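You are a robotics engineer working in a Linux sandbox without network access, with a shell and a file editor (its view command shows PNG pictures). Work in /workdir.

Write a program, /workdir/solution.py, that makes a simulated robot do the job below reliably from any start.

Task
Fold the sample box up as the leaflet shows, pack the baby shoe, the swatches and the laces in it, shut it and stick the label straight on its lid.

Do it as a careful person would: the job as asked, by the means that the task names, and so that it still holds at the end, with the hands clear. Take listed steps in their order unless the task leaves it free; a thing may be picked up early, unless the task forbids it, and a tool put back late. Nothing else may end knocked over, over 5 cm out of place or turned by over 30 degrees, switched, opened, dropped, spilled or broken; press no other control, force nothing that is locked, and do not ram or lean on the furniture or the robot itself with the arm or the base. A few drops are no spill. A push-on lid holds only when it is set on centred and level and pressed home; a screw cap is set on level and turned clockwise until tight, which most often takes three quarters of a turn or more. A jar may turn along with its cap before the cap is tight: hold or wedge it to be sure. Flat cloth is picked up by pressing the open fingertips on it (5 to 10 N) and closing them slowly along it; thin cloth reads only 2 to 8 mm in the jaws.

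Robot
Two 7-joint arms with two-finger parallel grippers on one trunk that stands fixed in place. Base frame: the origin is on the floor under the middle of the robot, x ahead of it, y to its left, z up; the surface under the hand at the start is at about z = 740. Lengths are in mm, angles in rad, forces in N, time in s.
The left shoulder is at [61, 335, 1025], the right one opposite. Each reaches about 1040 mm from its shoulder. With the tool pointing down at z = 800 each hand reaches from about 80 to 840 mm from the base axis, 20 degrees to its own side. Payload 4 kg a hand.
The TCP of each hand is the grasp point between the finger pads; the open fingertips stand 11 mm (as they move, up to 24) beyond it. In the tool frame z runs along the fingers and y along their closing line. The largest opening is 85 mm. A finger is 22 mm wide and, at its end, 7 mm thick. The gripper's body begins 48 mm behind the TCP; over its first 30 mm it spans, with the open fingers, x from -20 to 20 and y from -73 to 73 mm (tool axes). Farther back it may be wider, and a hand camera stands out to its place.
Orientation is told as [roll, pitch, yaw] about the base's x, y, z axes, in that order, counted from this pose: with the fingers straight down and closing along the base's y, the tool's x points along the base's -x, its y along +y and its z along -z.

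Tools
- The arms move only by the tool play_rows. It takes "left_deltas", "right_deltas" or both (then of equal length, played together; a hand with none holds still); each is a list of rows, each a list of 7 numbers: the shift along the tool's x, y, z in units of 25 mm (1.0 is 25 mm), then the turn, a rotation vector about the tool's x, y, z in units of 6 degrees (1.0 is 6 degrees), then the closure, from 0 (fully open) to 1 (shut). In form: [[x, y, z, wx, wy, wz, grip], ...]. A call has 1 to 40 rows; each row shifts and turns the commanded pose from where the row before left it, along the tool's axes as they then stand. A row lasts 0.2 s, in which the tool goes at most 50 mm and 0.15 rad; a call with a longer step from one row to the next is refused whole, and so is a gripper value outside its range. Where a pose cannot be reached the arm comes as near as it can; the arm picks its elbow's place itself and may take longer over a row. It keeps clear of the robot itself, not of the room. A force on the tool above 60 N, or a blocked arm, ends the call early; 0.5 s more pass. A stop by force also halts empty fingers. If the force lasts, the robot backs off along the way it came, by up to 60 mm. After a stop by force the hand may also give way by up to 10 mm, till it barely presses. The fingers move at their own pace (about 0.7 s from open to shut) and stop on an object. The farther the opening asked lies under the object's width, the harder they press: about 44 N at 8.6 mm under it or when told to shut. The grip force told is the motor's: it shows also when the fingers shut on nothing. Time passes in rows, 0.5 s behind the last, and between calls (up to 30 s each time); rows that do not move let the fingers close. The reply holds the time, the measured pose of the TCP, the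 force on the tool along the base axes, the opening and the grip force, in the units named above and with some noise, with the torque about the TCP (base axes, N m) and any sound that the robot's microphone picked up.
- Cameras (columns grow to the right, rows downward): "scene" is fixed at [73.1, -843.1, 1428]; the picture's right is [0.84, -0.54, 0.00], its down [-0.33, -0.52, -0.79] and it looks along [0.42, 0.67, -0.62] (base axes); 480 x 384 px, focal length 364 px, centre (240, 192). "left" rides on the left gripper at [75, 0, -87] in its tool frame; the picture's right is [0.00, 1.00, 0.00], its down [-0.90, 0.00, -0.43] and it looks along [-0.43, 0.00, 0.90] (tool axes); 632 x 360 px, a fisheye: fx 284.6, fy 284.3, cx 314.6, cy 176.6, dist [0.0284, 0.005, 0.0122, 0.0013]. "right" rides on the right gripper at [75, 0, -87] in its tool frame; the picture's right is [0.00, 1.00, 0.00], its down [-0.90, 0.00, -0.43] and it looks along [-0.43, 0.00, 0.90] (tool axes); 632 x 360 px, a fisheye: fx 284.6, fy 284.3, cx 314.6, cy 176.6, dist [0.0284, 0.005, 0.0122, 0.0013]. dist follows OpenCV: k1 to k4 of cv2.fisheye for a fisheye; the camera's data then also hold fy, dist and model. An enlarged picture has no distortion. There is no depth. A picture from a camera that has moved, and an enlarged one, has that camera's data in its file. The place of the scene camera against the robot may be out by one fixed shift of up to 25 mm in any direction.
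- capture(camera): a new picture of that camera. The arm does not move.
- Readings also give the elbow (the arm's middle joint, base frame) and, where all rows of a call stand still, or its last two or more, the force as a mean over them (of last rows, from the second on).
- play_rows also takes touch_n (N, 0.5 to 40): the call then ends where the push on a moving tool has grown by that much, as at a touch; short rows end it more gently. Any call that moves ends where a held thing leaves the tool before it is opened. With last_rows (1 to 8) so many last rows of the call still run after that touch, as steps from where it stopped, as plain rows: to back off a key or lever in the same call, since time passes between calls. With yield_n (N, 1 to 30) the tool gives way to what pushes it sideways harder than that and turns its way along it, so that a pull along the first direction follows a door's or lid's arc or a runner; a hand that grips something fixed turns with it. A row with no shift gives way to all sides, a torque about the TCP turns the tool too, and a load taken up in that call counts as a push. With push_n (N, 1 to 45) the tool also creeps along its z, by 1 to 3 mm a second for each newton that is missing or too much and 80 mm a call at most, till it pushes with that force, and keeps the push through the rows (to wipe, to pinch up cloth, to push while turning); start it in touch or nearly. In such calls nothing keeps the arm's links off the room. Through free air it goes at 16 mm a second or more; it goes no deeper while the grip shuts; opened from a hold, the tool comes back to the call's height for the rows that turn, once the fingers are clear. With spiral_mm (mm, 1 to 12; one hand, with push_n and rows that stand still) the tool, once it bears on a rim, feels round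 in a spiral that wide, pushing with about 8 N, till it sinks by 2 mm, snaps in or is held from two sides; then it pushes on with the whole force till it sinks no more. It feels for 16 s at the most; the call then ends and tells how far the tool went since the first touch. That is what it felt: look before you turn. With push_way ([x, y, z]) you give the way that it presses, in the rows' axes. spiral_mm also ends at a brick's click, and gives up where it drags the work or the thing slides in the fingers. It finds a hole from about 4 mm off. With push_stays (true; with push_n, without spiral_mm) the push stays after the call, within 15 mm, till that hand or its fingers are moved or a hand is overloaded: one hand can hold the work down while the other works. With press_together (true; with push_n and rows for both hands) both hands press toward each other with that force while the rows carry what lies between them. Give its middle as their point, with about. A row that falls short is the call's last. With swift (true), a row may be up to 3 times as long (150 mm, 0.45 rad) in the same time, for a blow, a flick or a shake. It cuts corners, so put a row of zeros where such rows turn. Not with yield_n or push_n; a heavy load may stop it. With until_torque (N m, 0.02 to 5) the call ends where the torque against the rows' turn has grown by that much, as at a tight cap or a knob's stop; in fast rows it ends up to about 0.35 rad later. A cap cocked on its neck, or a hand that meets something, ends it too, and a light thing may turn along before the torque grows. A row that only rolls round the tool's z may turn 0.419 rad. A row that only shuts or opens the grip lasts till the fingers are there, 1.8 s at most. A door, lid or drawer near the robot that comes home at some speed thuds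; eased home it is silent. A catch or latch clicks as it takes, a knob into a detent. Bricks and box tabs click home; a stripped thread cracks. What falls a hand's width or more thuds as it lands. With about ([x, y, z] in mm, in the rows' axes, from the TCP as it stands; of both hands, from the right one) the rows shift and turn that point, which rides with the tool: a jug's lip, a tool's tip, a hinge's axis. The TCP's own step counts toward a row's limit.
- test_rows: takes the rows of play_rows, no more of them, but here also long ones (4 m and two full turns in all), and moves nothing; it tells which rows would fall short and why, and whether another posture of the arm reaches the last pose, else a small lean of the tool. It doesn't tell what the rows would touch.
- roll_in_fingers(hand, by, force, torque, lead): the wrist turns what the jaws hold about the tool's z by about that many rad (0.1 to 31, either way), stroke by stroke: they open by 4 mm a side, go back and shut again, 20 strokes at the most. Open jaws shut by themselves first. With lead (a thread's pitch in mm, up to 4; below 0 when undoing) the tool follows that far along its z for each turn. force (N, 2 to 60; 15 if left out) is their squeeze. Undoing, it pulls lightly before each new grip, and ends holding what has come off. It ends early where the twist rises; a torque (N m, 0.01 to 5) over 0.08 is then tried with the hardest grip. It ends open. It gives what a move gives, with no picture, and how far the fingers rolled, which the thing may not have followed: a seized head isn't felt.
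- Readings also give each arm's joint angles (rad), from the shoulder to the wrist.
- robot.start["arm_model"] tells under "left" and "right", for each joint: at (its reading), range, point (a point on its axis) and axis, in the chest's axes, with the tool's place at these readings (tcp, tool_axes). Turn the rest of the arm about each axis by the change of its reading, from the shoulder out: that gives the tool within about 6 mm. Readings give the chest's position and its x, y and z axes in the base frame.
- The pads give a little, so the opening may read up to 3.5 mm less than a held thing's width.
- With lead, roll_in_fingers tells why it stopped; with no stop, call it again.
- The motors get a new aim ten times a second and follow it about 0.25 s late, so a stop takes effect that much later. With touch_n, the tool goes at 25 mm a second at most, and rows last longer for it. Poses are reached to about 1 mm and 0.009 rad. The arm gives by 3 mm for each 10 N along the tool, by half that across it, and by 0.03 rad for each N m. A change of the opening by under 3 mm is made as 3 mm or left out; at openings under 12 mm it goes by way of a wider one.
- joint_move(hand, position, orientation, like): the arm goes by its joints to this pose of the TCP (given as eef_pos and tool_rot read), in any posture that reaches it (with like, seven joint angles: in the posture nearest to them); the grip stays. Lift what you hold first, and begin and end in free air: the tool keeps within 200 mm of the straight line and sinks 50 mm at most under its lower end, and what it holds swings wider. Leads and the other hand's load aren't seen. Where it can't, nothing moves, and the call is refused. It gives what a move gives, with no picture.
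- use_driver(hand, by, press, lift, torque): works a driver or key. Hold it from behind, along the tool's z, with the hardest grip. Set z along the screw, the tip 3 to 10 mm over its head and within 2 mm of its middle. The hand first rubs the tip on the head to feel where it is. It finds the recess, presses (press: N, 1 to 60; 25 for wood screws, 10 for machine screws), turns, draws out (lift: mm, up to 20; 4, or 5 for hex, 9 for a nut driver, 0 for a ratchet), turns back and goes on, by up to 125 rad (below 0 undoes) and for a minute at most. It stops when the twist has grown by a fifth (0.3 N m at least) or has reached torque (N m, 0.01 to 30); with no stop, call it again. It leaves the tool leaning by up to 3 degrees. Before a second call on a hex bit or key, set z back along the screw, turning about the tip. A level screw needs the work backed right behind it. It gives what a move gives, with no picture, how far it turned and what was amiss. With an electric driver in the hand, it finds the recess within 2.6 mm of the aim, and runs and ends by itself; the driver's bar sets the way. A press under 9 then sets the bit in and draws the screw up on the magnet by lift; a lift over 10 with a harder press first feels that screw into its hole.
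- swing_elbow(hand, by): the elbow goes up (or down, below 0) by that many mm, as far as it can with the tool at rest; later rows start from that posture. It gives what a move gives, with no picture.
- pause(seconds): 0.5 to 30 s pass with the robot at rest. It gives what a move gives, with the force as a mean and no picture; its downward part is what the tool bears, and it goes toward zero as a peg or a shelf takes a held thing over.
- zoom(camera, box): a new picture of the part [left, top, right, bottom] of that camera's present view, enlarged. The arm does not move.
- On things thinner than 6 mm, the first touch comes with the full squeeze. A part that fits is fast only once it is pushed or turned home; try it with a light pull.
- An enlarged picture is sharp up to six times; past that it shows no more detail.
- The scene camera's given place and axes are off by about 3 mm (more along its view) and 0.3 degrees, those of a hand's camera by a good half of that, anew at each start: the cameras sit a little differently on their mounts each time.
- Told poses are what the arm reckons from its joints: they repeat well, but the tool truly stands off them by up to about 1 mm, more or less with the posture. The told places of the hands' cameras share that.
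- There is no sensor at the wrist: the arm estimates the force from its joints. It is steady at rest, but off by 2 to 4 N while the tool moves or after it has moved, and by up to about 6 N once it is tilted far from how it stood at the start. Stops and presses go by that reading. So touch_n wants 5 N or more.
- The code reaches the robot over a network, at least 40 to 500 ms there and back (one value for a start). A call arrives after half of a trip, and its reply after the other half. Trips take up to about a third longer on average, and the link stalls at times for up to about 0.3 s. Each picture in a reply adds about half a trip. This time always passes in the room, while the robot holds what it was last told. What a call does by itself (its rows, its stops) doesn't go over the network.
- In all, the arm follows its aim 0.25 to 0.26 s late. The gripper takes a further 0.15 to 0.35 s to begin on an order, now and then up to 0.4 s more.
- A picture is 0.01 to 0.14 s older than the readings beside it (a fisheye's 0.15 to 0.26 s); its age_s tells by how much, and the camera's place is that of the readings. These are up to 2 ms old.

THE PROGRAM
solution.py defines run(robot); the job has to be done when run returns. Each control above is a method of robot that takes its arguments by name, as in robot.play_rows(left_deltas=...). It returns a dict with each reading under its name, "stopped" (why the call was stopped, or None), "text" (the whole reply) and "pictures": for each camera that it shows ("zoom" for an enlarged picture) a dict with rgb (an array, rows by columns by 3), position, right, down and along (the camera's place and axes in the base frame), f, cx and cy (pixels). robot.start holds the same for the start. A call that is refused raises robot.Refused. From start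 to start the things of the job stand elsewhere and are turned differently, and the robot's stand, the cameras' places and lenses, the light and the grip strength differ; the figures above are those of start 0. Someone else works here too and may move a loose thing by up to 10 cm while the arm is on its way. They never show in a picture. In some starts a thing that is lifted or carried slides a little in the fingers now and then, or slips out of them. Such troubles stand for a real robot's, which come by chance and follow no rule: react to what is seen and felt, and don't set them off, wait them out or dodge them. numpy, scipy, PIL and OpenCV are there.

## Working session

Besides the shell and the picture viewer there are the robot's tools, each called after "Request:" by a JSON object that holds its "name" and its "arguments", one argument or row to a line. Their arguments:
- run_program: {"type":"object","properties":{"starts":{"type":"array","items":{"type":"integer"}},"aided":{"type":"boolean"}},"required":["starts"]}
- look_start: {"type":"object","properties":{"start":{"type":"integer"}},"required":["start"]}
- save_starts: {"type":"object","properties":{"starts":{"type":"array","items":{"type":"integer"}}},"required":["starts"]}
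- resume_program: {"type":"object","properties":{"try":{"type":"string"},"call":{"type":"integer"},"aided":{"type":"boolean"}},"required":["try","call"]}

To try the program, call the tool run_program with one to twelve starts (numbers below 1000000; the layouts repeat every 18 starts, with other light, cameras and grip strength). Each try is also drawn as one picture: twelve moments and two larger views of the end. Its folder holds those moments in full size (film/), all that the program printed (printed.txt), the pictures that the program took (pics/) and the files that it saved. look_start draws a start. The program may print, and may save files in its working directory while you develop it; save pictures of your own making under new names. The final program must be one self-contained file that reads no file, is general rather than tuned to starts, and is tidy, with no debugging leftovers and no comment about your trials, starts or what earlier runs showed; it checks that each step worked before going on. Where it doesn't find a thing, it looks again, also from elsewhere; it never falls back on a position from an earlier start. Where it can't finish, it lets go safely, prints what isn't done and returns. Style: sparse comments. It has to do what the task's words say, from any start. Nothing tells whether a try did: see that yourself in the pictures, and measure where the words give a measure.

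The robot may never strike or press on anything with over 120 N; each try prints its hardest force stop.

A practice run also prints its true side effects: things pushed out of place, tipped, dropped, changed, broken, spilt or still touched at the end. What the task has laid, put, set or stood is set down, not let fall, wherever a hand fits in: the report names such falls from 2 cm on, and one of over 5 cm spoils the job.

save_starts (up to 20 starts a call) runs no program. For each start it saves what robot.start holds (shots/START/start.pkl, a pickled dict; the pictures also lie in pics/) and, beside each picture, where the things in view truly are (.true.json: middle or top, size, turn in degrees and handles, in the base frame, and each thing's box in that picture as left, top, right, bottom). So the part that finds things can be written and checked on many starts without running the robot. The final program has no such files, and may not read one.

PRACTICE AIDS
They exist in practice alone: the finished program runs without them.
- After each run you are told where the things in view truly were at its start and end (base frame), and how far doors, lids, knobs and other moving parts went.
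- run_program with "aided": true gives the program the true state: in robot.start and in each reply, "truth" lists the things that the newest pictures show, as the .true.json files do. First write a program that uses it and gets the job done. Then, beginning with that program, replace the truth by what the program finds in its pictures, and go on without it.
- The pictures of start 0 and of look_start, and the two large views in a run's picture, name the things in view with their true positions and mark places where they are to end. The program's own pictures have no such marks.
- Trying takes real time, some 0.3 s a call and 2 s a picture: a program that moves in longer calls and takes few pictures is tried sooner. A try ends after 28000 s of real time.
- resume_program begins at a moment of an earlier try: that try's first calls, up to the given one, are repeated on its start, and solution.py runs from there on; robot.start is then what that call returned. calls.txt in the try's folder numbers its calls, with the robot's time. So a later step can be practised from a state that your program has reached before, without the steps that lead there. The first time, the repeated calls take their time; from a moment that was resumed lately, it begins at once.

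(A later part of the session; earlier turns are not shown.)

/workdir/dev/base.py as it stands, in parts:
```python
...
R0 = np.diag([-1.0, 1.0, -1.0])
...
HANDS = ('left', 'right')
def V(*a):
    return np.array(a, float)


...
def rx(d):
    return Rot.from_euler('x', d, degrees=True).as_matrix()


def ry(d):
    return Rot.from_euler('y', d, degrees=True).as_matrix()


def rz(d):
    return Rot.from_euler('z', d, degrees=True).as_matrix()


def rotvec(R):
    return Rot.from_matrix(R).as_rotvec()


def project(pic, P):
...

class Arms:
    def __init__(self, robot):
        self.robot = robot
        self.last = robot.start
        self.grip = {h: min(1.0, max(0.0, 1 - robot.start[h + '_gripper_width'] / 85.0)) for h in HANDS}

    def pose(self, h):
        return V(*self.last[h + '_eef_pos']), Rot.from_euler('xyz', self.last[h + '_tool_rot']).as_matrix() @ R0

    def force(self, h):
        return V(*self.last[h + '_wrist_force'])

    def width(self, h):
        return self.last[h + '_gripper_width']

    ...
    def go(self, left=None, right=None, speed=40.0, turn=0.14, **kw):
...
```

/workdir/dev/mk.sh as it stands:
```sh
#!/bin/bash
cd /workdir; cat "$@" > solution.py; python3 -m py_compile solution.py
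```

```bash
cd /workdir; cat > dev/mont.py <<'EOF'
import sys,glob
from PIL import Image, ImageDraw
def mont(fs,out,cols=2,scale=1.0):
    ims=[Image.open(f).convert('RGB') for f in fs]
    ims=[i.resize((int(i.width*scale),int(i.height*scale)),Image.LANCZOS) if scale!=1 else i for i in ims]
    w=max(i.width for i in ims);h=max(i.height for i in ims)
    rows=(len(ims)+cols-1)//cols
    W=Image.new('RGB',(w*cols,h*rows))
    for k,(i,f) in enumerate(zip(ims,fs)):
        ImageDraw.Draw(i).text((3,3),f.split('/')[-1][:-4],fill=(255,0,255))
        W.paste(i,(w*(k%cols),h*(k//cols)))
    W.save(out)
if __name__=='__main__':
    cols=int(sys.argv[1]); sc=float(sys.argv[2])
    mont(sys.argv[3:],'/workdir/tmp/a.png',cols,sc)
EOF
ls runs/003_start1/pics/*.png | tr '\n' ' '; cat runs/003_start1/calls.txt | tr '\n' ';'; python3 dev/mont.py 2 1 $(ls runs/003_start1/pics/*.png | tail -n 8)
```

```text
runs/003_start1/pics/000_left.png runs/003_start1/pics/000_right.png runs/003_start1/pics/000_scene.png runs/003_start1/pics/003_zoom.png runs/003_start1/pics/004_left.png runs/003_start1/pics/007_zoom.png runs/003_start1/pics/008_left.png runs/003_start1/pics/010_zoom.png runs/003_start1/pics/011_left.png runs/003_start1/pics/014_zoom.png runs/003_start1/pics/015_left.png runs/003_start1/pics/017_zoom.png runs/003_start1/pics/018_left.png runs/003_start1/pics/020_zoom.png runs/003_start1/pics/021_left.png runs/003_start1/pics/025_left.png runs/003_start1/pics/028_left.png runs/003_start1/pics/029_zoom.png runs/003_start1/pics/032_zoom.png runs/003_start1/pics/035_zoom.png 1 2.1 s play_rows;2 4.8 s play_rows;3 4.9 s zoom;4 5.1 s capture;5 7.3 s play_rows;6 7.4 s zoom;7 7.6 s capture;8 9.2 s play_rows;9 9.3 s zoom;10 9.5 s capture;11 11.7 s play_rows;12 11.8 s zoom;13 11.9 s capture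;14 14.2 s play_rows;15 14.3 s zoom;16 14.4 s capture;17 15.3 s play_rows;18 15.4 s zoom;19 15.6 s capture;20 18.2 s play_rows;21 20.9 s play_rows;22 21.0 s capture;23 24.4 s play_rows;24 24.5 s capture;25 24.6 s zoom;26 26.0 s play_rows;27 26.8 s play_rows;28 26.9 s zoom;29 29.8 s play_rows;30 29.9 s zoom;
```

View /workdir/tmp/a.png

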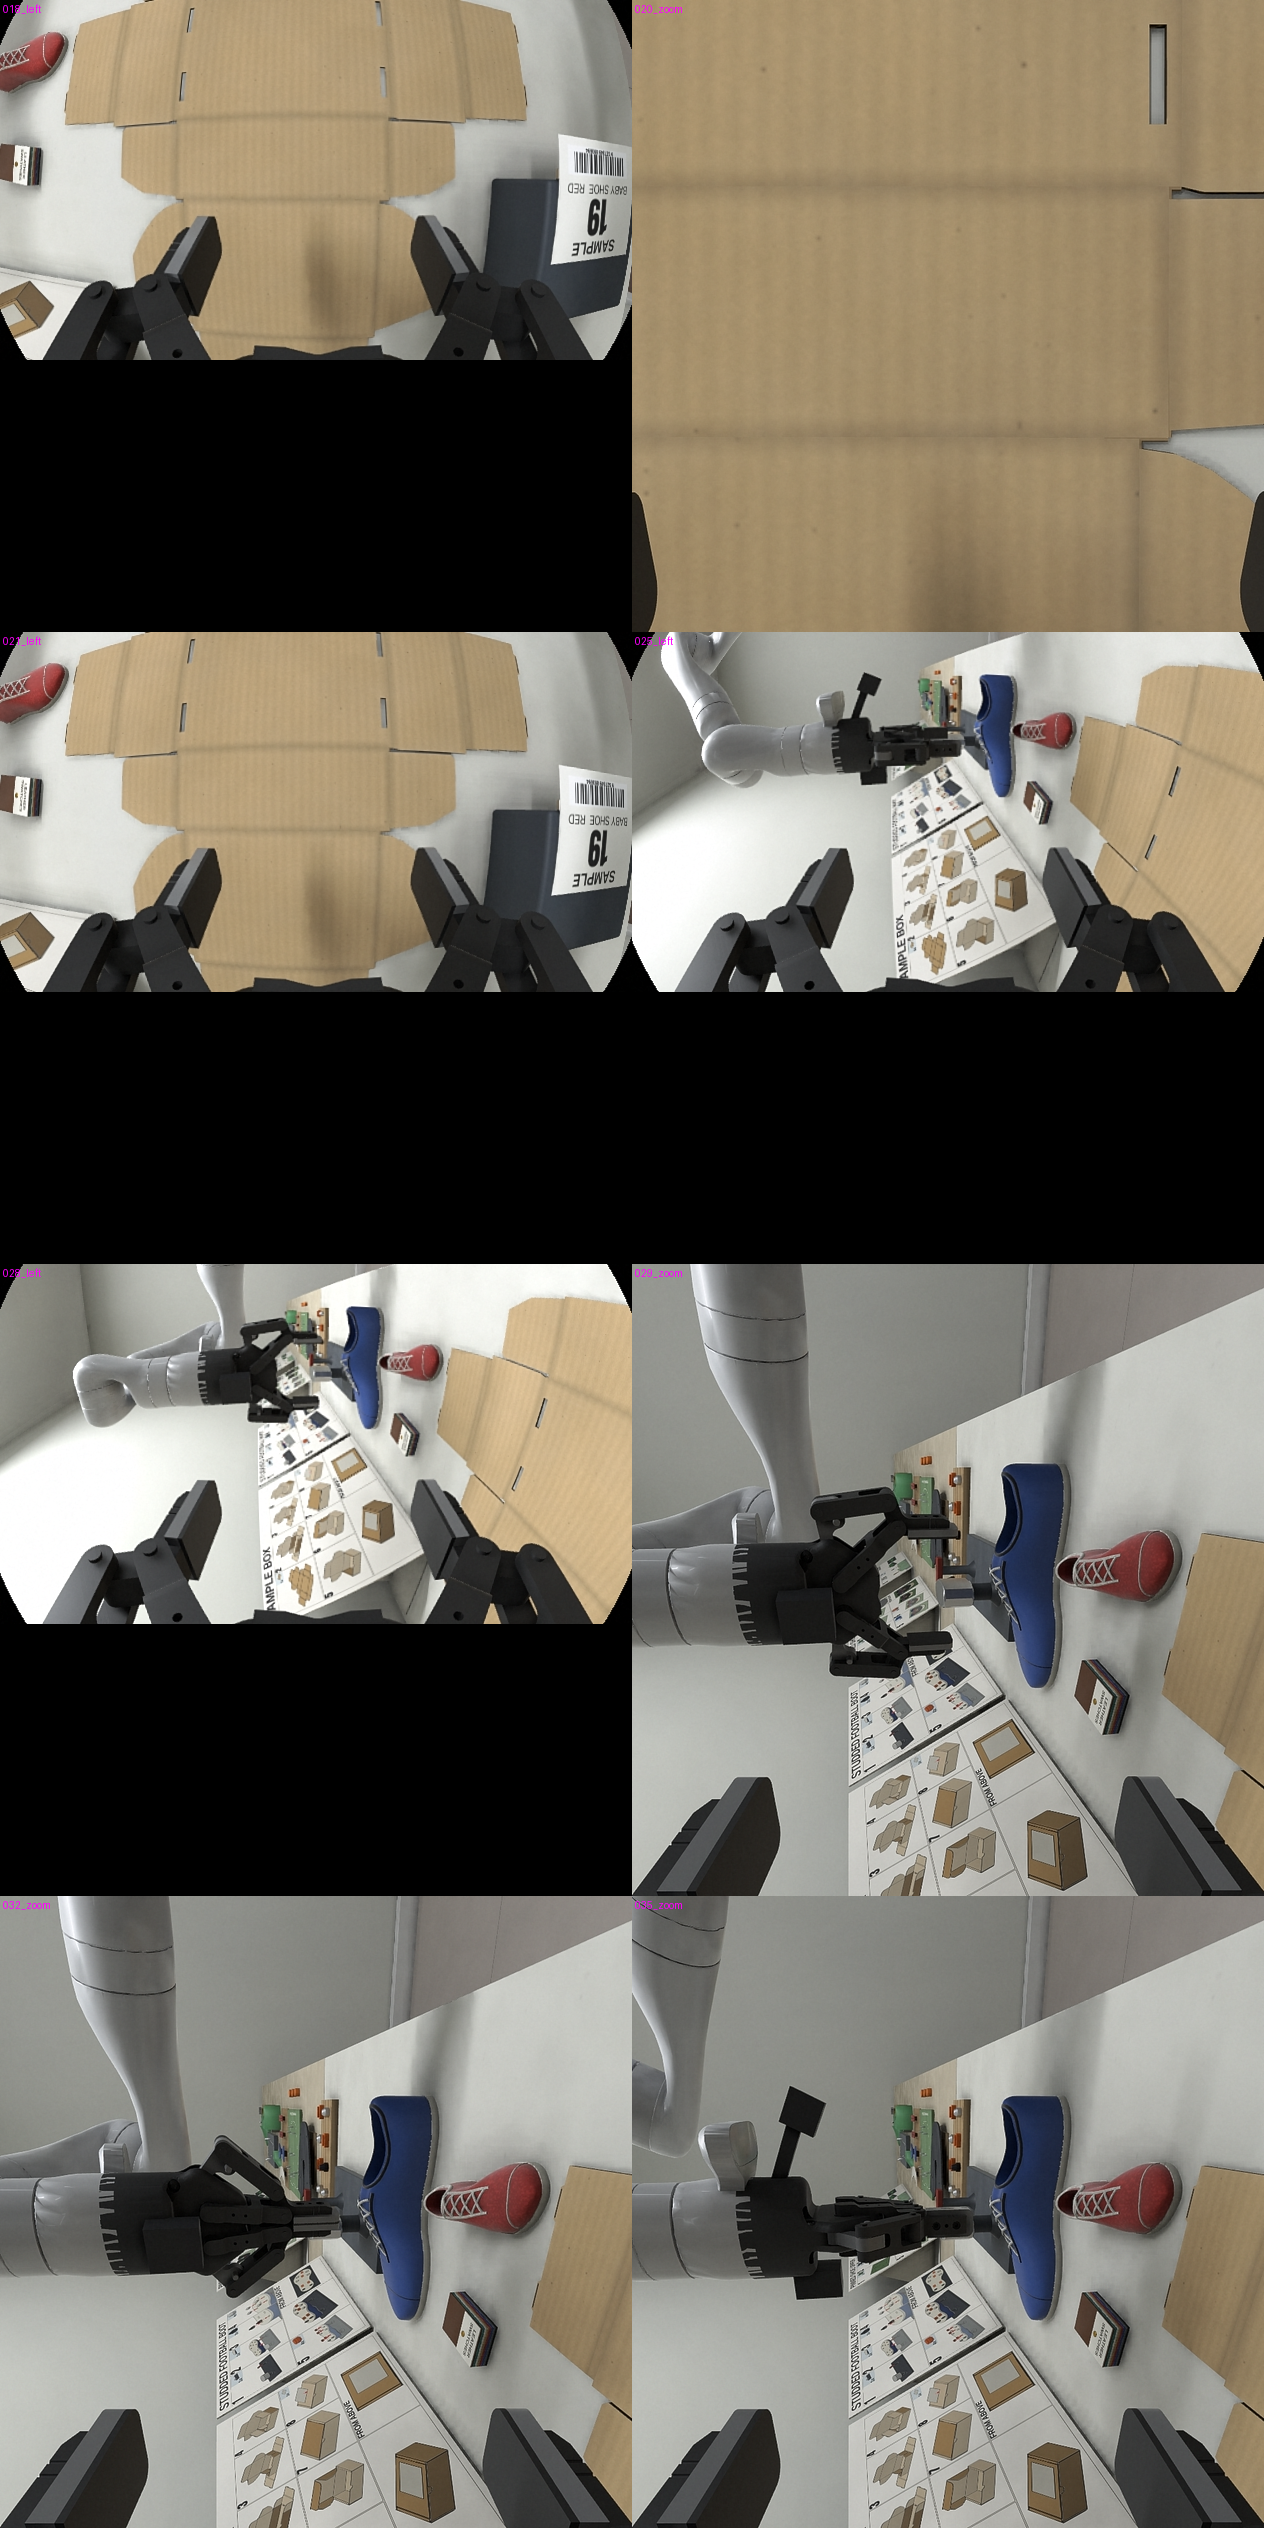

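```bash
cd /workdir; cat > dev/tools.py <<'EOF'
import sys,json,pickle,glob
sys.path.insert(0,'/workdir/dev')
from base import *
from PIL import Image, ImageDraw
def load(f):
    f=f[:-4] if f.endswith('.png') else f
    p=json.load(open(f+'.json')); p['rgb']=np.array(Image.open(f+'.png').convert('RGB'))
    for k in ('position','right','down','along'): p[k]=np.array(p[k])
    return p
def plane(pic,o,ex,ey,xr,yr,s):
    xs=np.arange(xr[0],xr[1],1/s); ys=np.arange(yr[0],yr[1],1/s)
    X,Y=np.meshgrid(xs,ys)
    P=np.asarray(o)+X[...,None]*np.asarray(ex)+Y[...,None]*np.asarray(ey)
    uv=project(pic,P).astype(np.float32)
    return cv2.remap(pic['rgb'],uv[...,0]-.5,uv[...,1]-.5,cv2.INTER_CUBIC)
def grid(img,xr,yr,s,step=20):
    im=Image.fromarray(img); d=ImageDraw.Draw(im,'RGBA')
    for x in range(int(np.ceil(xr[0]/step))*step,int(xr[1]),step):
        d.line([((x-xr[0])*s,0),((x-xr[0])*s,im.height)],fill=(0,0,255,50)); d.text(((x-xr[0])*s+1,0),str(x),fill=(255,0,0))
    for y in range(int(np.ceil(yr[0]/step))*step,int(yr[1]),step):
        d.line([(0,(y-yr[0])*s),(im.width,(y-yr[0])*s)],fill=(0,0,255,50)); d.text((0,(y-yr[0])*s+1),str(y),fill=(255,0,0))
    return im
EOF
python3 -c "
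import sys; sys.path.insert(0,'dev')
from tools import *
Rb=rz(-2.0); c=V(467,71,742.8)
a=plane(load('runs/003_start1/pics/008_left'),c,Rb[:,0],Rb[:,1],(-150,100),(-20,260),3)
b=plane(load('runs/003_start1/pics/018_left'),c,Rb[:,0],Rb[:,1],(50,340),(-20,260),3)
W=Image.new('RGB',(1620,840)); W.paste(grid(a,(-150,100),(-20,260),3),(0,0)); W.paste(grid(b,(50,340),(-20,260),3),(750,0)); W.save('tmp/a.png')
"
```

```text
(no output)
```

View /workdir/tmp/a.png

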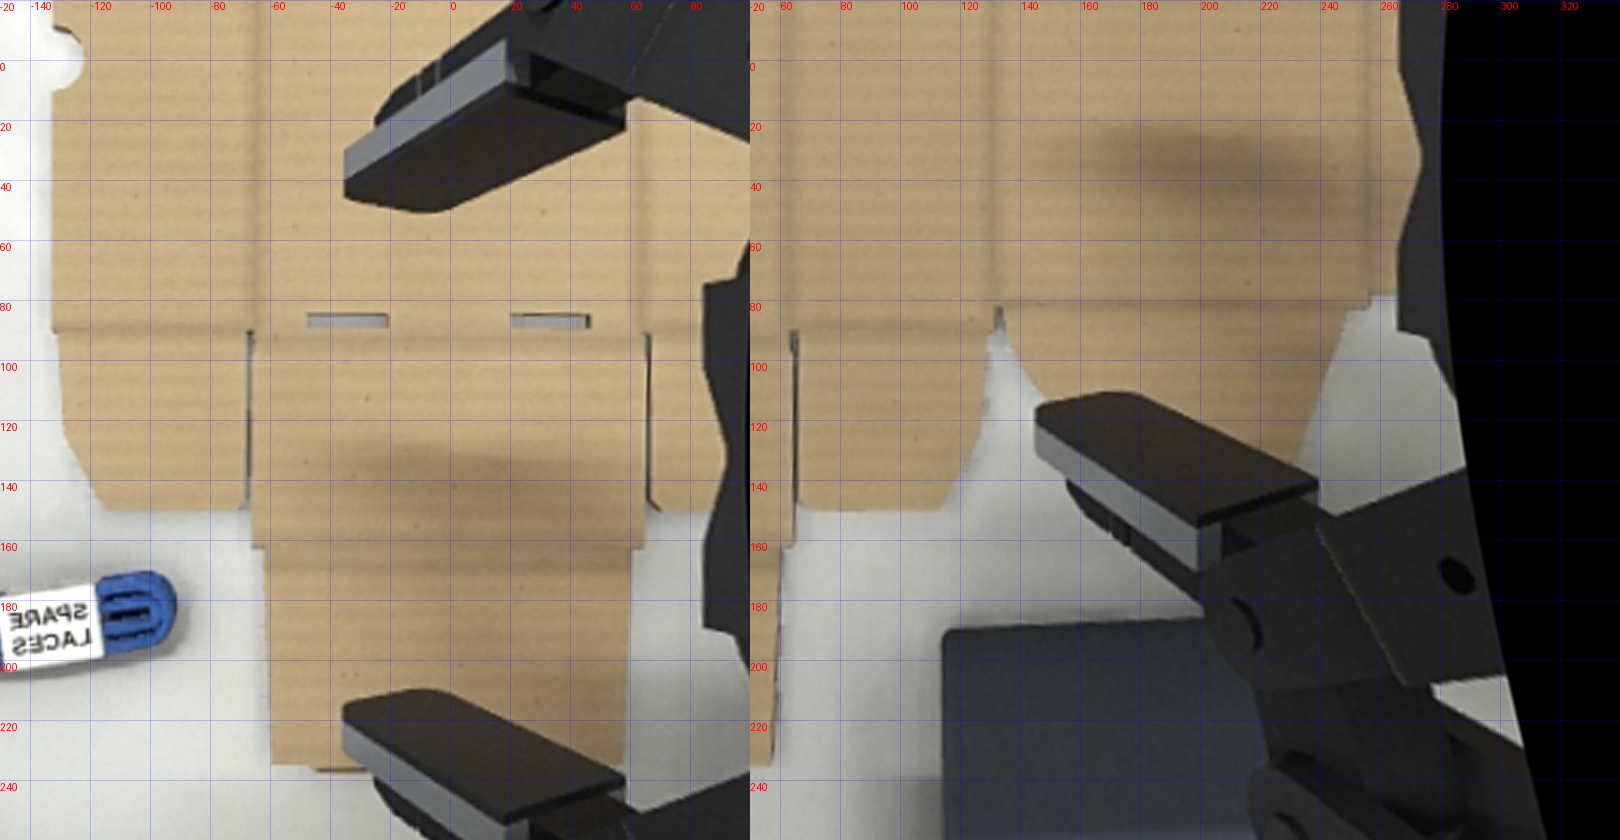

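```bash
cd /workdir; cat > dev/dbg.py <<'EOF'


SHORT = {'front wall': 'F', 'back wall': 'B', 'lid': 'Lid', 'tuck flap': 'T', 'left front ear': 'LFe', 'left back ear': 'LBe',
         'right front ear': 'RFe', 'right back ear': 'RBe', 'left outer wall': 'LO', 'left wall top': 'LT', 'left inner wall': 'LI',
         'right outer wall': 'RO', 'right wall top': 'RT', 'right inner wall': 'RI', 'left lid wing': 'LW', 'right lid wing': 'RW'}


def truth(r):
    return {t['name']: t for t in r.get('truth', [])}


def log(A, tag='', hands=HANDS, B=None):
    T = truth(A.last)
    s = '%s t%.0f' % (tag, A.last['t'])
    for h in hands:
        p, f = A.pose(h)[0], A.force(h)
        if B is not None:
            p, f = B[1].T @ (p - B[0]), B[1].T @ f
        s += ' %s[%.1f %.1f %.1f] f[%.0f %.0f %.0f] w%.0f' % (h[0], *p, *f, A.width(h))
    if 'sample box' in T:
        b = T['sample box']
        s += ' box%d,%d,%d,%d/%d' % (*b['centre'], b['yaw'] + 90, b['tilt'])
    s += ' ' + ' '.join('%s%.0f' % (v, T['sample box ' + k]['now']) for k, v in SHORT.items() if 'sample box ' + k in T and abs(T['sample box ' + k]['now']) > 0.4)
    if A.last['stopped']:
        s += ' STOP:' + str(A.last['stopped'])[:80]
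    for ln in A.last['text'].split('\n'):
        if not ln.startswith(('t:', 'left_', 'right_', 'chest', 'left joints', 'right joints')):
            s += ' |' + ln[:100]
    print(s)
EOF
cat > dev/e2.py <<'EOF'


def run(robot):
    A = Arms(robot)
    b = truth(robot.start)['sample box']; c = V(*b['centre'][:2], 740); Rb = rz(b['yaw'] + 90)
    B = (c, Rb)
    W = lambda u, v, w: c + Rb @ V(u, v, w)
    RL = Rb @ rx(-25) @ R0
    RR = Rb @ R0
    tip = lambda p, R: p - R @ V(0, 0, 24)
    A.go(left=[(tip(W(0, 60, 60), RL), RL, 1)], right=[(tip(W(-150, -50, 60), RR), RR, 1)])
    log(A, 'above', B=B)
    A.go(left=[(tip(W(0, 60, 12), RL), RL, 1)], right=[(tip(W(-150, -50, 10), RR), RR, 1)])
    log(A, 'near', B=B)
    A.go(right=[(tip(W(-150, -50, -5), RR), RR, 1)], speed=1.5, touch_n=5)
    log(A, 'touchR', B=B)
    zt = A.pose('right')[0][2] - 740
    A.last = robot.play_rows(left_deltas=[[0] * 6 + [1]] * 6, push_n=15, push_stays=True, push_way=[float(x) for x in RL.T @ V(0, 0, -1)])
    log(A, 'pressL', B=B)
    robot.zoom(camera='scene', box=[130, 130, 310, 280])
    A.go(right=[(W(-146, -50, zt + 0.5), RR, 1)], speed=2)
    log(A, 'a', B=B)
    for u in (-143, -142, -141, -140):
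        A.go(right=[(W(u, -50, zt + 0.5), RR, 1)], speed=2)
        log(A, 'a', ['right'], B=B)
    for a in (5, 10, 20, 30, 45):
        r = 66
        A.go(right=[(W(-64 - 11 - r * math.cos(math.radians(a)), -50, zt + 0.5 + r * math.sin(math.radians(a))), RR, 1)], speed=3)
        log(A, 'b%d' % a, ['right'], B=B)
    robot.zoom(camera='scene', box=[130, 130, 310, 280])
    robot.capture(camera='right')
EOF
dev/mk.sh dev/base.py dev/dbg.py dev/e2.py
```

```text
(no output)
```

Request:
{"name": "run_program", "arguments": {
  "starts": [1],
  "aided": true
}}

```text
start 1: the program ran to its end; ended at 20 s after 17 calls; force stops 0; side effects: sample box is still touched; picture: runs/004_start1/film.png
truly, at the start (base frame, mm): sample box middle [467.0, 71.0, 741.0], turned -92.0 degrees; baby shoe middle [435.0, -240.0, 762.0], turned 10.0 degrees; sample box inside top [471.0, 71.0, 743.0], turned -92.0 degrees; swatches middle [554.0, -245.0, 748.0], turned -8.0 degrees; laces middle [346.0, 261.0, 749.0], turned 169.0 degrees; label middle [607.0, 314.0, 815.0], turned -95.0 degrees; sample box right inner wall middle [459.0, -131.0, 741.0], turned to 0.0 degrees (shut 90.0, open 0.0); sample box right wall top middle [461.0, -94.0, 741.0], turned to 0.0 degrees (shut 90.0, open 0.0); sample box right outer wall middle [462.0, -57.0, 741.0], turned to 0.0 degrees (shut 90.0, open 0.0); sample box right back ear middle [559.0, -51.0, 741.0], turned to 0.0 degrees (shut 90.0, open 0.0); sample box left inner wall middle [474.0, 272.0, 741.0], turned to 0.0 degrees (shut 90.0, open 0.0); sample box left wall top middle [473.0, 235.0, 741.0], turned to 0.0 degrees (shut 90.0, open 0.0); sample box left outer wall middle [472.0, 198.0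, 741.0], turned to 0.0 degrees (shut 90.0, open 0.0); sample box right lid wing middle [658.0, -44.0, 741.0], turned to 0.0 degrees (shut 90.0, open 0.0); sample box right front ear middle [366.0, -44.0, 741.0], turned to -0.0 degrees (shut 90.0, open 0.0); label feeder middle [644.0, 311.0, 777.0], turned -95.0 degrees
truly, at the end (base frame, mm): sample box middle [469.0, 70.0, 741.0], turned -91.0 degrees; baby shoe middle [435.0, -240.0, 762.0], turned 10.0 degrees; sample box inside top [473.0, 70.0, 743.0], turned -91.0 degrees; swatches middle [554.0, -245.0, 748.0], turned -8.0 degrees; laces middle [346.0, 261.0, 749.0], turned 169.0 degrees; label middle [607.0, 314.0, 815.0], turned -95.0 degrees; sample box left outer wall middle [472.0, 198.0, 741.0], turned to 0.0 degrees (shut 90.0, open 0.0); sample box front wall middle [372.0, 72.0, 742.0], turned to 1.2 degrees (shut 90.0, open 0.0); sample box left wall top middle [473.0, 235.0, 742.0], turned to -0.0 degrees (shut 90.0, open 0.0); sample box right front ear middle [370.0, -46.0, 742.0], turned to 0.0 degrees (shut 90.0, open 0.0); sample box left back ear middle [569.0, 187.0, 741.0], turned to 0.0 degrees (shut 90.0, open 0.0); sample box left front ear middle [375.0, 191.0, 742.0], turned to 0.0 degrees (shut 90.0, open 0.0); sample box back wall middle [567.0, 68.0, 741.0], turned to 0.0 degrees (shut 90.0, open 0.0); sample box left inner wall middle [474.0, 272.0, 742.0], turned to -0.0 degrees (shut 90.0, open 0.0); sample box right outer wall middle [466.0, -57.0, 742.0], turned to 0.0 degrees (shut 90.0, open 0.0); sample box right wall top middle [466.0, -95.0, 742.0], turned to 0.0 degrees (shut 90.0, open 0.0)
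truly, parts that move: sample box right inner wall turns from 90 (shut) to 0 (open) degrees: 0 at the start, 0 to 0 on the way, 0 at the end; sample box right wall top turns from 90 (shut) to 0 (open) degrees: 0 at the start, 0 to 0 on the way, 0 at the end; sample box right outer wall turns from 90 (shut) to 0 (open) degrees: 0 at the start, 0 to 0.1 on the way, 0 at the end; sample box right back ear turns from 90 (shut) to 0 (open) degrees: 0 at the start, 0 to 0 on the way, 0 at the end; sample box left inner wall turns from 90 (shut) to 0 (open) degrees: 0 at the start, 0 to 0 on the way, -0 at the end; sample box left wall top turns from 90 (shut) to 0 (open) degrees: 0 at the start, 0 to 0 on the way, -0 at the end; sample box left outer wall turns from 90 (shut) to 0 (open) degrees: 0 at the start, 0 to 0 on the way, 0 at the end; sample box right lid wing turns from 90 (shut) to 0 (open) degrees: 0 at the start, 0 to 0 on the way, 0 at the end
above t3 l[-0.9 70.0 82.3] f[-0 0 0] w0 r[-150.6 -50.3 83.9] f[-1 -1 1] w0 box467,71,741,-2/0 
near t4 l[0.3 69.7 33.7] f[0 0 0] w0 r[-149.6 -49.4 33.8] f[-1 -1 1] w0 box467,71,741,-2/0 
touchR t6 l[0.4 69.8 34.0] f[-0 0 0] w0 r[-149.8 -50.5 23.8] f[-1 -1 2] w0 box467,71,741,-2/0  STOP:stopped in row 10 (right hand): the force on the tool changed by as much as was  |stopped in row 10 (right hand): the force on the tool changed by as much as was asked; the commanded
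pressL t8 l[1.1 69.4 25.0] f[-4 2 15] w0 r[-149.7 -50.4 23.9] f[-1 -1 1] w0 box467,71,741,-2/0 
a t9 l[1.1 69.4 25.0] f[-4 2 15] w0 r[-146.7 -49.6 24.1] f[-1 -2 1] w0 box467,71,741,-2/0 
a t10 r[-142.9 -50.3 24.7] f[-2 -2 1] w0 box467,71,741,-2/0 
a t11 r[-142.7 -50.3 24.7] f[-4 -3 1] w0 box467,71,741,-2/0 
a t12 r[-141.5 -50.0 23.8] f[-5 -2 0] w0 box468,71,741,-2/0 
a t13 r[-141.0 -50.2 23.8] f[-7 -3 1] w0 box468,71,741,-2/0 
b5 t14 r[-137.7 -49.0 30.7] f[-2 -1 1] w0 box469,70,741,-1/0 F1
b10 t15 r[-140.0 -50.1 35.3] f[0 -2 1] w0 box469,70,741,-1/0 F1
b20 t16 r[-137.6 -50.3 47.7] f[-1 -1 -1] w0 box469,70,741,-1/0 F1
b30 t18 r[-131.9 -49.3 57.1] f[-2 -1 -1] w0 box469,70,741,-1/0 F1
b45 t20 r[-122.0 -50.1 70.8] f[-1 -2 -0] w0 box469,70,741,-1/0 F1
```

```bash
cd /workdir; cat > dev/e3.py <<'EOF'


def run(robot):
    A = Arms(robot)
    # left camera looks along -y at the right fingertips
    RL = rx(-90) @ ry(25.5) @ R0
    RL = np.column_stack([V(-1,0,0), V(0,0,-1), V(0,-1,0)])
    RL = rz(-25.5) @ RL
    print('along', RL @ V(-0.43, 0, 0.9), np.linalg.det(RL))
    cam = V(400, 60, 930)
    A.go(left=[(cam - RL @ V(75, 0, -87), RL, 0)], right=[(V(400, -200, 930), R0, 1)])
    A.go(right=[(V(400, -110, 915), R0, 1)])
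    def shot(box=(190, 40, 440, 290)):
        r = robot.zoom(camera='left', box=list(box))
        print(r['pictures']['zoom']['position'], A.pose('right')[0], A.last['right_tool_rot'], A.width('right'))
    shot(); shot((265,130,365,230))
    A.go(right=[(V(400, -140, 915), rz(-90) @ R0, 1)])
    shot(); shot((265,130,365,230))
    A.go(right=[(V(400, -140, 915), rz(-90) @ R0, 0)]); robot.pause(seconds=1)
    shot()
    A.go(right=[(V(400, -140, 915), rz(-90) @ R0, 0.5)]); robot.pause(seconds=1)
    shot()
    A.go(right=[(V(400, -200, 790), R0, 1)])
    A.go(right=[(V(400, -200, 750), R0, 1)], speed=2, touch_n=5)
    print(A.last['text'])
    for k in range(4):
        A.last = robot.play_rows(right_deltas=[[0, 0, 0.04, 0, 0, 0, 1], [0]*6+[1], [0]*6+[1]])
        print(A.pose('right')[0], A.force('right'))
    for k in range(4):
        A.last = robot.play_rows(right_deltas=[[0, 0, -0.04, 0, 0, 0, 1], [0]*6+[1], [0]*6+[1]])
        print(A.pose('right')[0], A.force('right'))
    A.go(right=[(V(400, -200, 800), R0, 1)])
EOF
dev/mk.sh dev/base.py dev/dbg.py dev/e3.py
```

```text
(no output)
```

Request:
{"name": "run_program", "arguments": {
  "starts": [12]
}}

```text
start 12: the program ran to its end; ended at 31 s after 24 calls; force stops 0; side effects: none; picture: runs/005_start12/film.png
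truly, at the start (base frame, mm): sample box middle [532.0, 60.0, 741.0], turned -81.0 degrees; baby shoe middle [625.0, -255.0, 762.0], turned -11.0 degrees; sample box inside top [536.0, 60.0, 743.0], turned -81.0 degrees; swatches middle [333.0, -173.0, 748.0], turned 163.0 degrees; laces middle [340.0, 398.0, 749.0], turned -23.0 degrees; label middle [623.0, 323.0, 815.0], turned -94.0 degrees; label feeder middle [660.0, 321.0, 777.0], turned -94.0 degrees; sample box left inner wall middle [500.0, 259.0, 741.0], turned to 0.0 degrees (shut 90.0, open 0.0); sample box left wall top middle [506.0, 222.0, 741.0], turned to 0.0 degrees (shut 90.0, open 0.0); sample box left outer wall middle [512.0, 186.0, 741.0], turned to 0.0 degrees (shut 90.0, open 0.0); sample box right wall top middle [559.0, -103.0, 741.0], turned to 0.0 degrees (shut 90.0, open 0.0); sample box left back ear middle [609.0, 192.0, 741.0], turned to 0.0 degrees (shut 90.0, open 0.0); sample box right inner wall middle [565.0, -139.0, 741.0], turned to 0.0 degrees (shut 90.0, open 0.0); sample box right outer wall middle [553.0, -66.0, 741.0], turned to 0.0 degrees (shut 90.0, open 0.0); sample box right front ear middle [456.0, -73.0, 741.0], turned to -0.0 degrees (shut 90.0, open 0.0); sample box right back ear middle [647.0, -42.0, 741.0], turned to 0.0 degrees (shut 90.0, open 0.0)
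truly, at the end (base frame, mm): sample box middle [532.0, 60.0, 741.0], turned -81.0 degrees; baby shoe middle [625.0, -255.0, 762.0], turned -11.0 degrees; sample box inside top [536.0, 60.0, 743.0], turned -81.0 degrees; swatches middle [331.0, -248.0, 748.0], turned 167.0 degrees; laces middle [340.0, 398.0, 749.0], turned -23.0 degrees; label middle [623.0, 323.0, 815.0], turned -94.0 degrees; sample box right front ear middle [456.0, -73.0, 741.0], turned to -0.0 degrees (shut 90.0, open 0.0); sample box right inner wall middle [565.0, -139.0, 741.0], turned to 0.0 degrees (shut 90.0, open 0.0); sample box right wall top middle [559.0, -103.0, 741.0], turned to 0.0 degrees (shut 90.0, open 0.0); sample box front wall middle [436.0, 44.0, 741.0], turned to 0.0 degrees (shut 90.0, open 0.0); sample box right outer wall middle [553.0, -66.0, 741.0], turned to 0.0 degrees (shut 90.0, open 0.0); football boot middle [483.0, -408.0, 775.0], turned 90.0 degrees; sample box left front ear middle [418.0, 162.0, 741.0], turned to -0.0 degrees (shut 90.0, open 0.0); sample box right back ear middle [647.0, -42.0, 741.0], turned to 0.0 degrees (shut 90.0, open 0.0); sample box back wall middle [629.0, 75.0, 741.0], turned to -0.0 degrees (shut 90.0, open 0.0); sample box left outer wall middle [512.0, 186.0, 741.0], turned to 0.0 degrees (shut 90.0, open 0.0)
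truly, parts that move: sample box left inner wall turns from 90 (shut) to 0 (open) degrees: 0 at the start, 0 to 0 on the way, 0 at the end; sample box left wall top turns from 90 (shut) to 0 (open) degrees: 0 at the start, 0 to 0 on the way, 0 at the end; sample box left outer wall turns from 90 (shut) to 0 (open) degrees: 0 at the start, 0 to 0 on the way, 0 at the end; sample box right wall top turns from 90 (shut) to 0 (open) degrees: 0 at the start, 0 to 0 on the way, 0 at the end; sample box left back ear turns from 90 (shut) to 0 (open) degrees: 0 at the start, 0 to 0 on the way, 0 at the end; sample box right inner wall turns from 90 (shut) to 0 (open) degrees: 0 at the start, 0 to 0 on the way, 0 at the end; sample box right outer wall turns from 90 (shut) to 0 (open) degrees: 0 at the start, 0 to 0 on the way, 0 at the end; sample box right front ear turns from 90 (shut) to 0 (open) degrees: -0 at the start, -0 to -0 on the way, -0 at the end
along [ 6.51685143e-04 -9.97446528e-01  0.00000000e+00] 0.9999999999999998
[400.6  60.4 928.1] [ 400.4 -109.6  915.2] [-0.004, 0.0, 0.0] 0.0
[400.5  60.4 928.1] [ 400.4 -109.6  915.2] [-0.004, 0.0, 0.0] 0.0
[399.9  60.1 928.4] [ 399.8 -139.9  915.8] [-0.002, 0.003, -1.574] 0.0
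[399.9  60.1 928.4] [ 399.8 -139.9  915.8] [-0.002, 0.003, -1.574] 0.0
[399.9  60.1 928.5] [ 400.  -139.9  913.8] [-0.004, 0.004, -1.571] 85.1
[399.9  60.  928.4] [ 400.3 -140.1  915.6] [0.0, -0.007, -1.564] 42.9
t: 20.9
left_eef_pos: [430.0, -50.6, 929.7]
left_tool_rot: [-1.573, 0.004, -0.448]
left_wrist_force: [-0.3, -3.3, -1.1]
left_ft_torque: [0.37, 0.3, -0.45]
left_gripper_width: 85.1
left_finger_force: 0.0
left_joint angles: [-0.421, 1.918, -1.698, 1.552, 0.433, 0.934, 3.0]
left_elbow: [418.1, 504.1, 887.8]
right_eef_pos: [400.5, -199.3, 763.8]
right_tool_rot: [0.0, 0.0, 0.001]
right_wrist_force: [0.2, 0.1, 1.6]
right_ft_torque: [-0.14, -0.14, -0.01]
right_gripper_width: 0.0
right_finger_force: 35.2
right_joint angles: [0.065, 0.681, -0.415, 2.119, 0.609, 0.461, 2.189]
right_elbow: [322.9, -319.0, 1352.9]
right joints allow a turn about the tool's z of: [6.283, -1.396]
chest position: [0.1, -0.0, 1024.8]
chest axes: [[1.0, 0.0, 0.0], [0.0, 1.0, 0.0], [0.0, 0.0, 1.0]]
stopped in row 15 (right hand): the force on the tool changed by as much as was asked; the commanded pose now lies on the row's line, as far along as the tool got
[ 400.4 -199.3  763.8] [-0.3  0.1  3.7]
[ 400.4 -199.3  763.8] [-0.9  0.   6.1]
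[ 400.4 -199.3  763.8] [-1.2 -0.3  8.5]
[ 400.4 -199.3  763.7] [-1.6 -0.4 11.2]
[ 400.4 -199.3  763.8] [-1.3 -0.5  8.7]
[ 400.4 -199.3  763.8] [-1.  -0.2  6.3]
[ 400.4 -199.3  763.8] [-0.3  0.1  3.6]
[ 400.4 -199.3  763.8] [0.2 0.3 0.8]
```

```bash
cd /workdir; python3 -c "
import sys; sys.path.insert(0,'dev')
from tools import *
fs=sorted(glob.glob('runs/005_start12/pics/*zoom.png'))
W=Image.new('RGB',(1500,1100))
for k,(f,p,s,xr,yr) in enumerate([(fs[0],V(400.4,-109.6,915.2),2.6,(-80,110),(-170,40)),(fs[2],V(399.8,-139.9,915.8),2.6,(-95,95),(-170,40)),(fs[4],V(400,-139.9,913.8),2.6,(-95,95),(-170,40)),(fs[1],V(400.4,-109.6+7,915.2),8,(-30,30),(-30,35)),(fs[3],V(399.8,-139.9+11,915.8),8,(-30,30),(-30,35)),(fs[5],V(400.3,-140.1,915.6),2.6,(-95,95),(-170,40))]):
    a=plane(load(f),p,V(-1,0,0),V(0,0,-1),xr,yr,s)
    a=(255*(a/255.)**0.55).astype(np.uint8)
    W.paste(grid(a,xr,yr,s,10 if s>5 else 20),(500*(k%3),550*(k//3)))
W.save('tmp/a.png')
"
```

```text
(no output)
```

View /workdir/tmp/a.png

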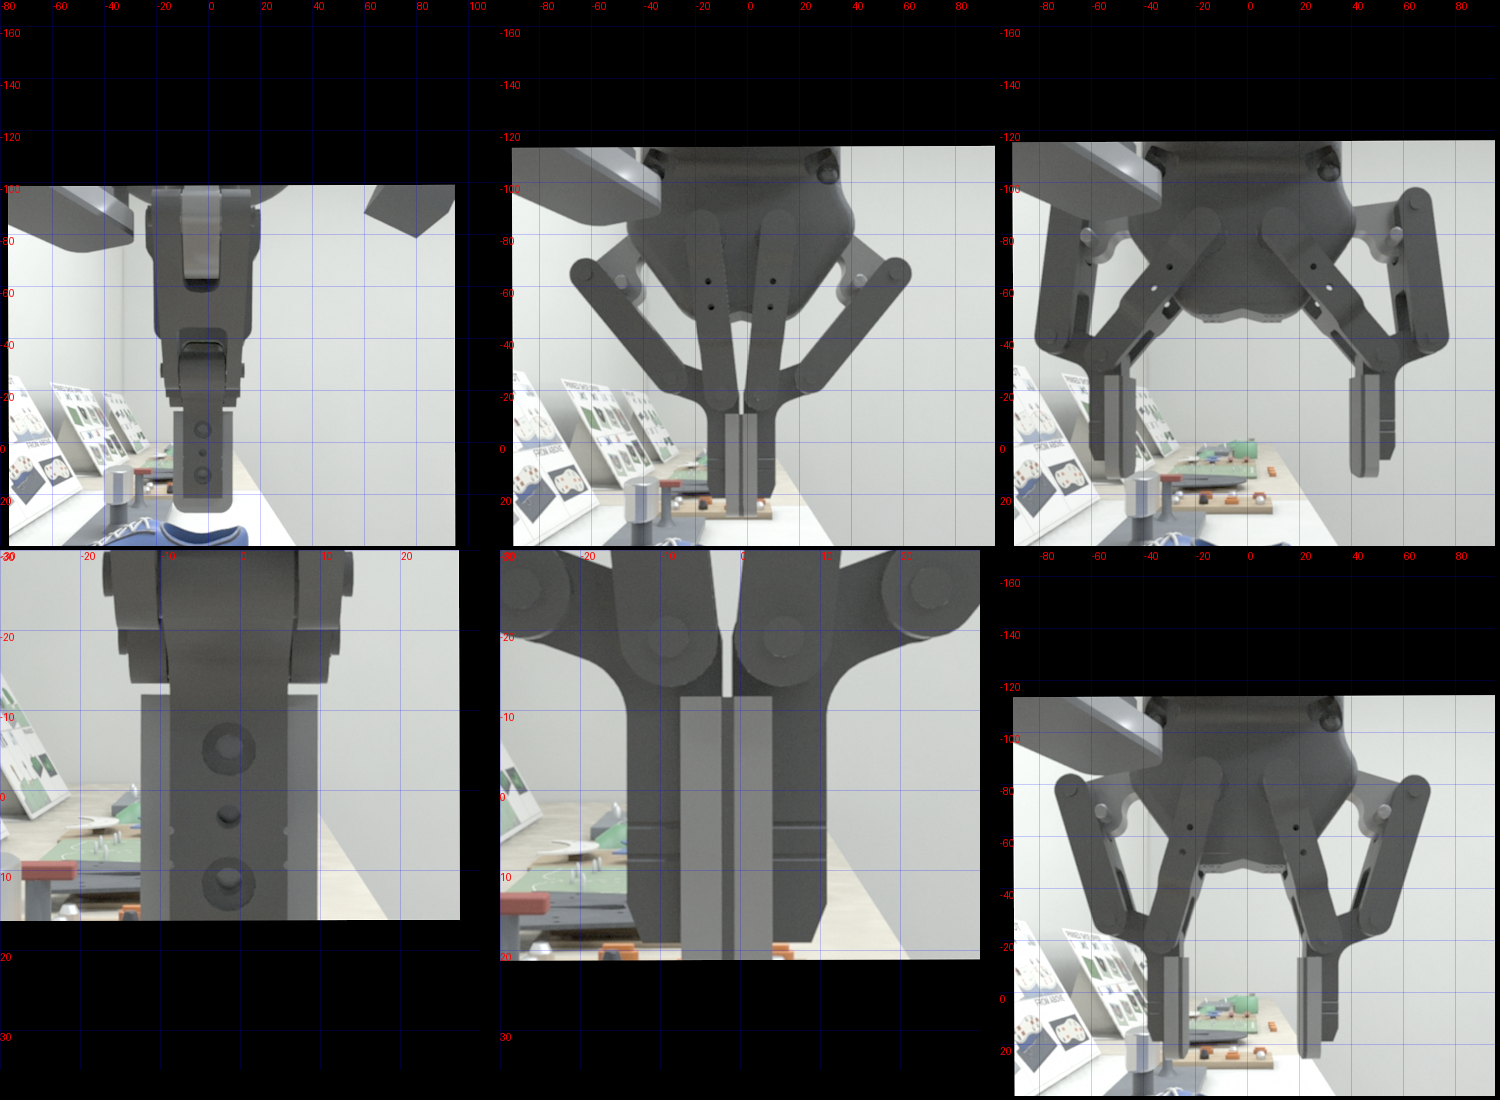

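```bash
cd /workdir; python3 - <<'EOF'
s=open('dev/base.py').read()
i=s.index('class Arms')
s=s[:i]+'''def tip_len(g):
    """How far the fingertips stand beyond the TCP at closure g."""
    return float(np.interp(g, [0, 0.25, 0.5, 0.75, 1], [10.8, 17.6, 21.6, 23.5, 23.8]))


class Arms:
    def __init__(self, robot):
        self.robot = robot
        self.last = robot.start
        self.grip = {h: min(1.0, max(0.0, 1 - robot.start[h + '_gripper_width'] / 85.0)) for h in HANDS}
        self.aim = {h: self.pose(h) for h in HANDS}

    def pose(self, h):
        return V(*self.last[h + '_eef_pos']), Rot.from_euler('xyz', self.last[h + '_tool_rot']).as_matrix() @ R0

    def force(self, h):
        return V(*self.last[h + '_wrist_force'])

    def width(self, h):
        return self.last[h + '_gripper_width']

    def rows(self, h, way, speed, turn):
        p, R = self.aim[h]
        g = self.grip[h]
        out = []
        for w in way:
            q = p if w[0] is None else np.asarray(w[0], float)
            S = R if len(w) < 2 or w[1] is None else w[1]
            g = g if len(w) < 3 or w[2] is None else w[2]
            rv = rotvec(R.T @ S)
            n = max(1, math.ceil(np.linalg.norm(q - p) / speed - 1e-6), math.ceil(np.linalg.norm(rv) / turn - 1e-6))
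            step, d = Rot.from_rotvec(rv / n).as_matrix(), (q - p) / n
            for _ in range(n):
                row = [*map(float, R.T @ d / 25), *map(float, rv / n / math.radians(6)), float(g)]
                p, R = p + d, R @ step
                out.append((row, p, R))
        return out

    def go(self, left=None, right=None, speed=40.0, turn=0.14, **kw):
        ways = {h: w for h, w in zip(HANDS, (left, right)) if w is not None}
        rows = {h: self.rows(h, w, speed, turn) for h, w in ways.items()}
        n = max(len(r) for r in rows.values())
        for h, r in rows.items():
            r += [([0.0] * 6 + [r[-1][0][6]], *r[-1][1:])] * (n - len(r))
        for i in range(0, n, 40):
            self.last = self.robot.play_rows(**{h + '_deltas': [x[0] for x in r[i:i + 40]] for h, r in rows.items()}, **kw)
            for h, r in rows.items():
                row, p, R = r[min(n, i + 40) - 1]
                self.grip[h] = row[6]
                self.aim[h] = self.pose(h) if self.last['stopped'] or 'push_n' in kw else (p, R)
            if self.last['stopped']:
                break
        return self.last['stopped']
'''
open('dev/base.py','w').write(s)
EOF
cat > dev/e2.py <<'EOF'


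def run(robot):
    A = Arms(robot)
    b = truth(robot.start)['sample box']; c = V(*b['centre'][:2], 740); Rb = rz(b['yaw'] + 90)
    B = (c, Rb)
    W = lambda u, v, w: c + Rb @ V(u, v, w)
    RL = Rb @ rx(-20) @ R0
    RR = Rb @ rz(90) @ R0
    tip = lambda p, R: p - R @ V(0, 0, 23.8)
    A.go(left=[(tip(W(10, 20, 60), RL), RL, 1)], right=[(tip(W(-150, -20, 60), RR), RR, 1)])
    log(A, 'above', B=B)
    A.go(left=[(tip(W(10, 20, 8), RL), RL, 1)], right=[(tip(W(-145, -20, 5), RR), RR, 1)])
    A.go(left=[(tip(W(10, 20, -8), RL), RL, 1)], speed=3)
    log(A, 'pressL', B=B)
    A.go(right=[(tip(W(-145, -20, -0.7), RR), RR, 1)], speed=2)
    for u in (-139, -138, -137, -136, -135):
        A.go(right=[(tip(W(u, -20, -0.7), RR), RR, 1)], speed=2)
        log(A, 'a', ['right'], B=B)
    for a in (1,2,3,4,5,7, 10,15, 20, 30, 45):
        r = 64.5
        A.go(right=[(tip(W(-64 - 6.5 - r * math.cos(math.radians(a)), -20, -0.7 + r * math.sin(math.radians(a))), RR), RR, 1)], speed=2)
        log(A, 'b%d' % a, ['right'], B=B)
    robot.capture(camera='left')
    A.go(right=[(A.aim['right'][0] + V(-40, 0, 0),)])
    log(A, 'rel', B=B)
EOF
dev/mk.sh dev/base.py dev/dbg.py dev/e2.py
```

```text
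(no output)
```

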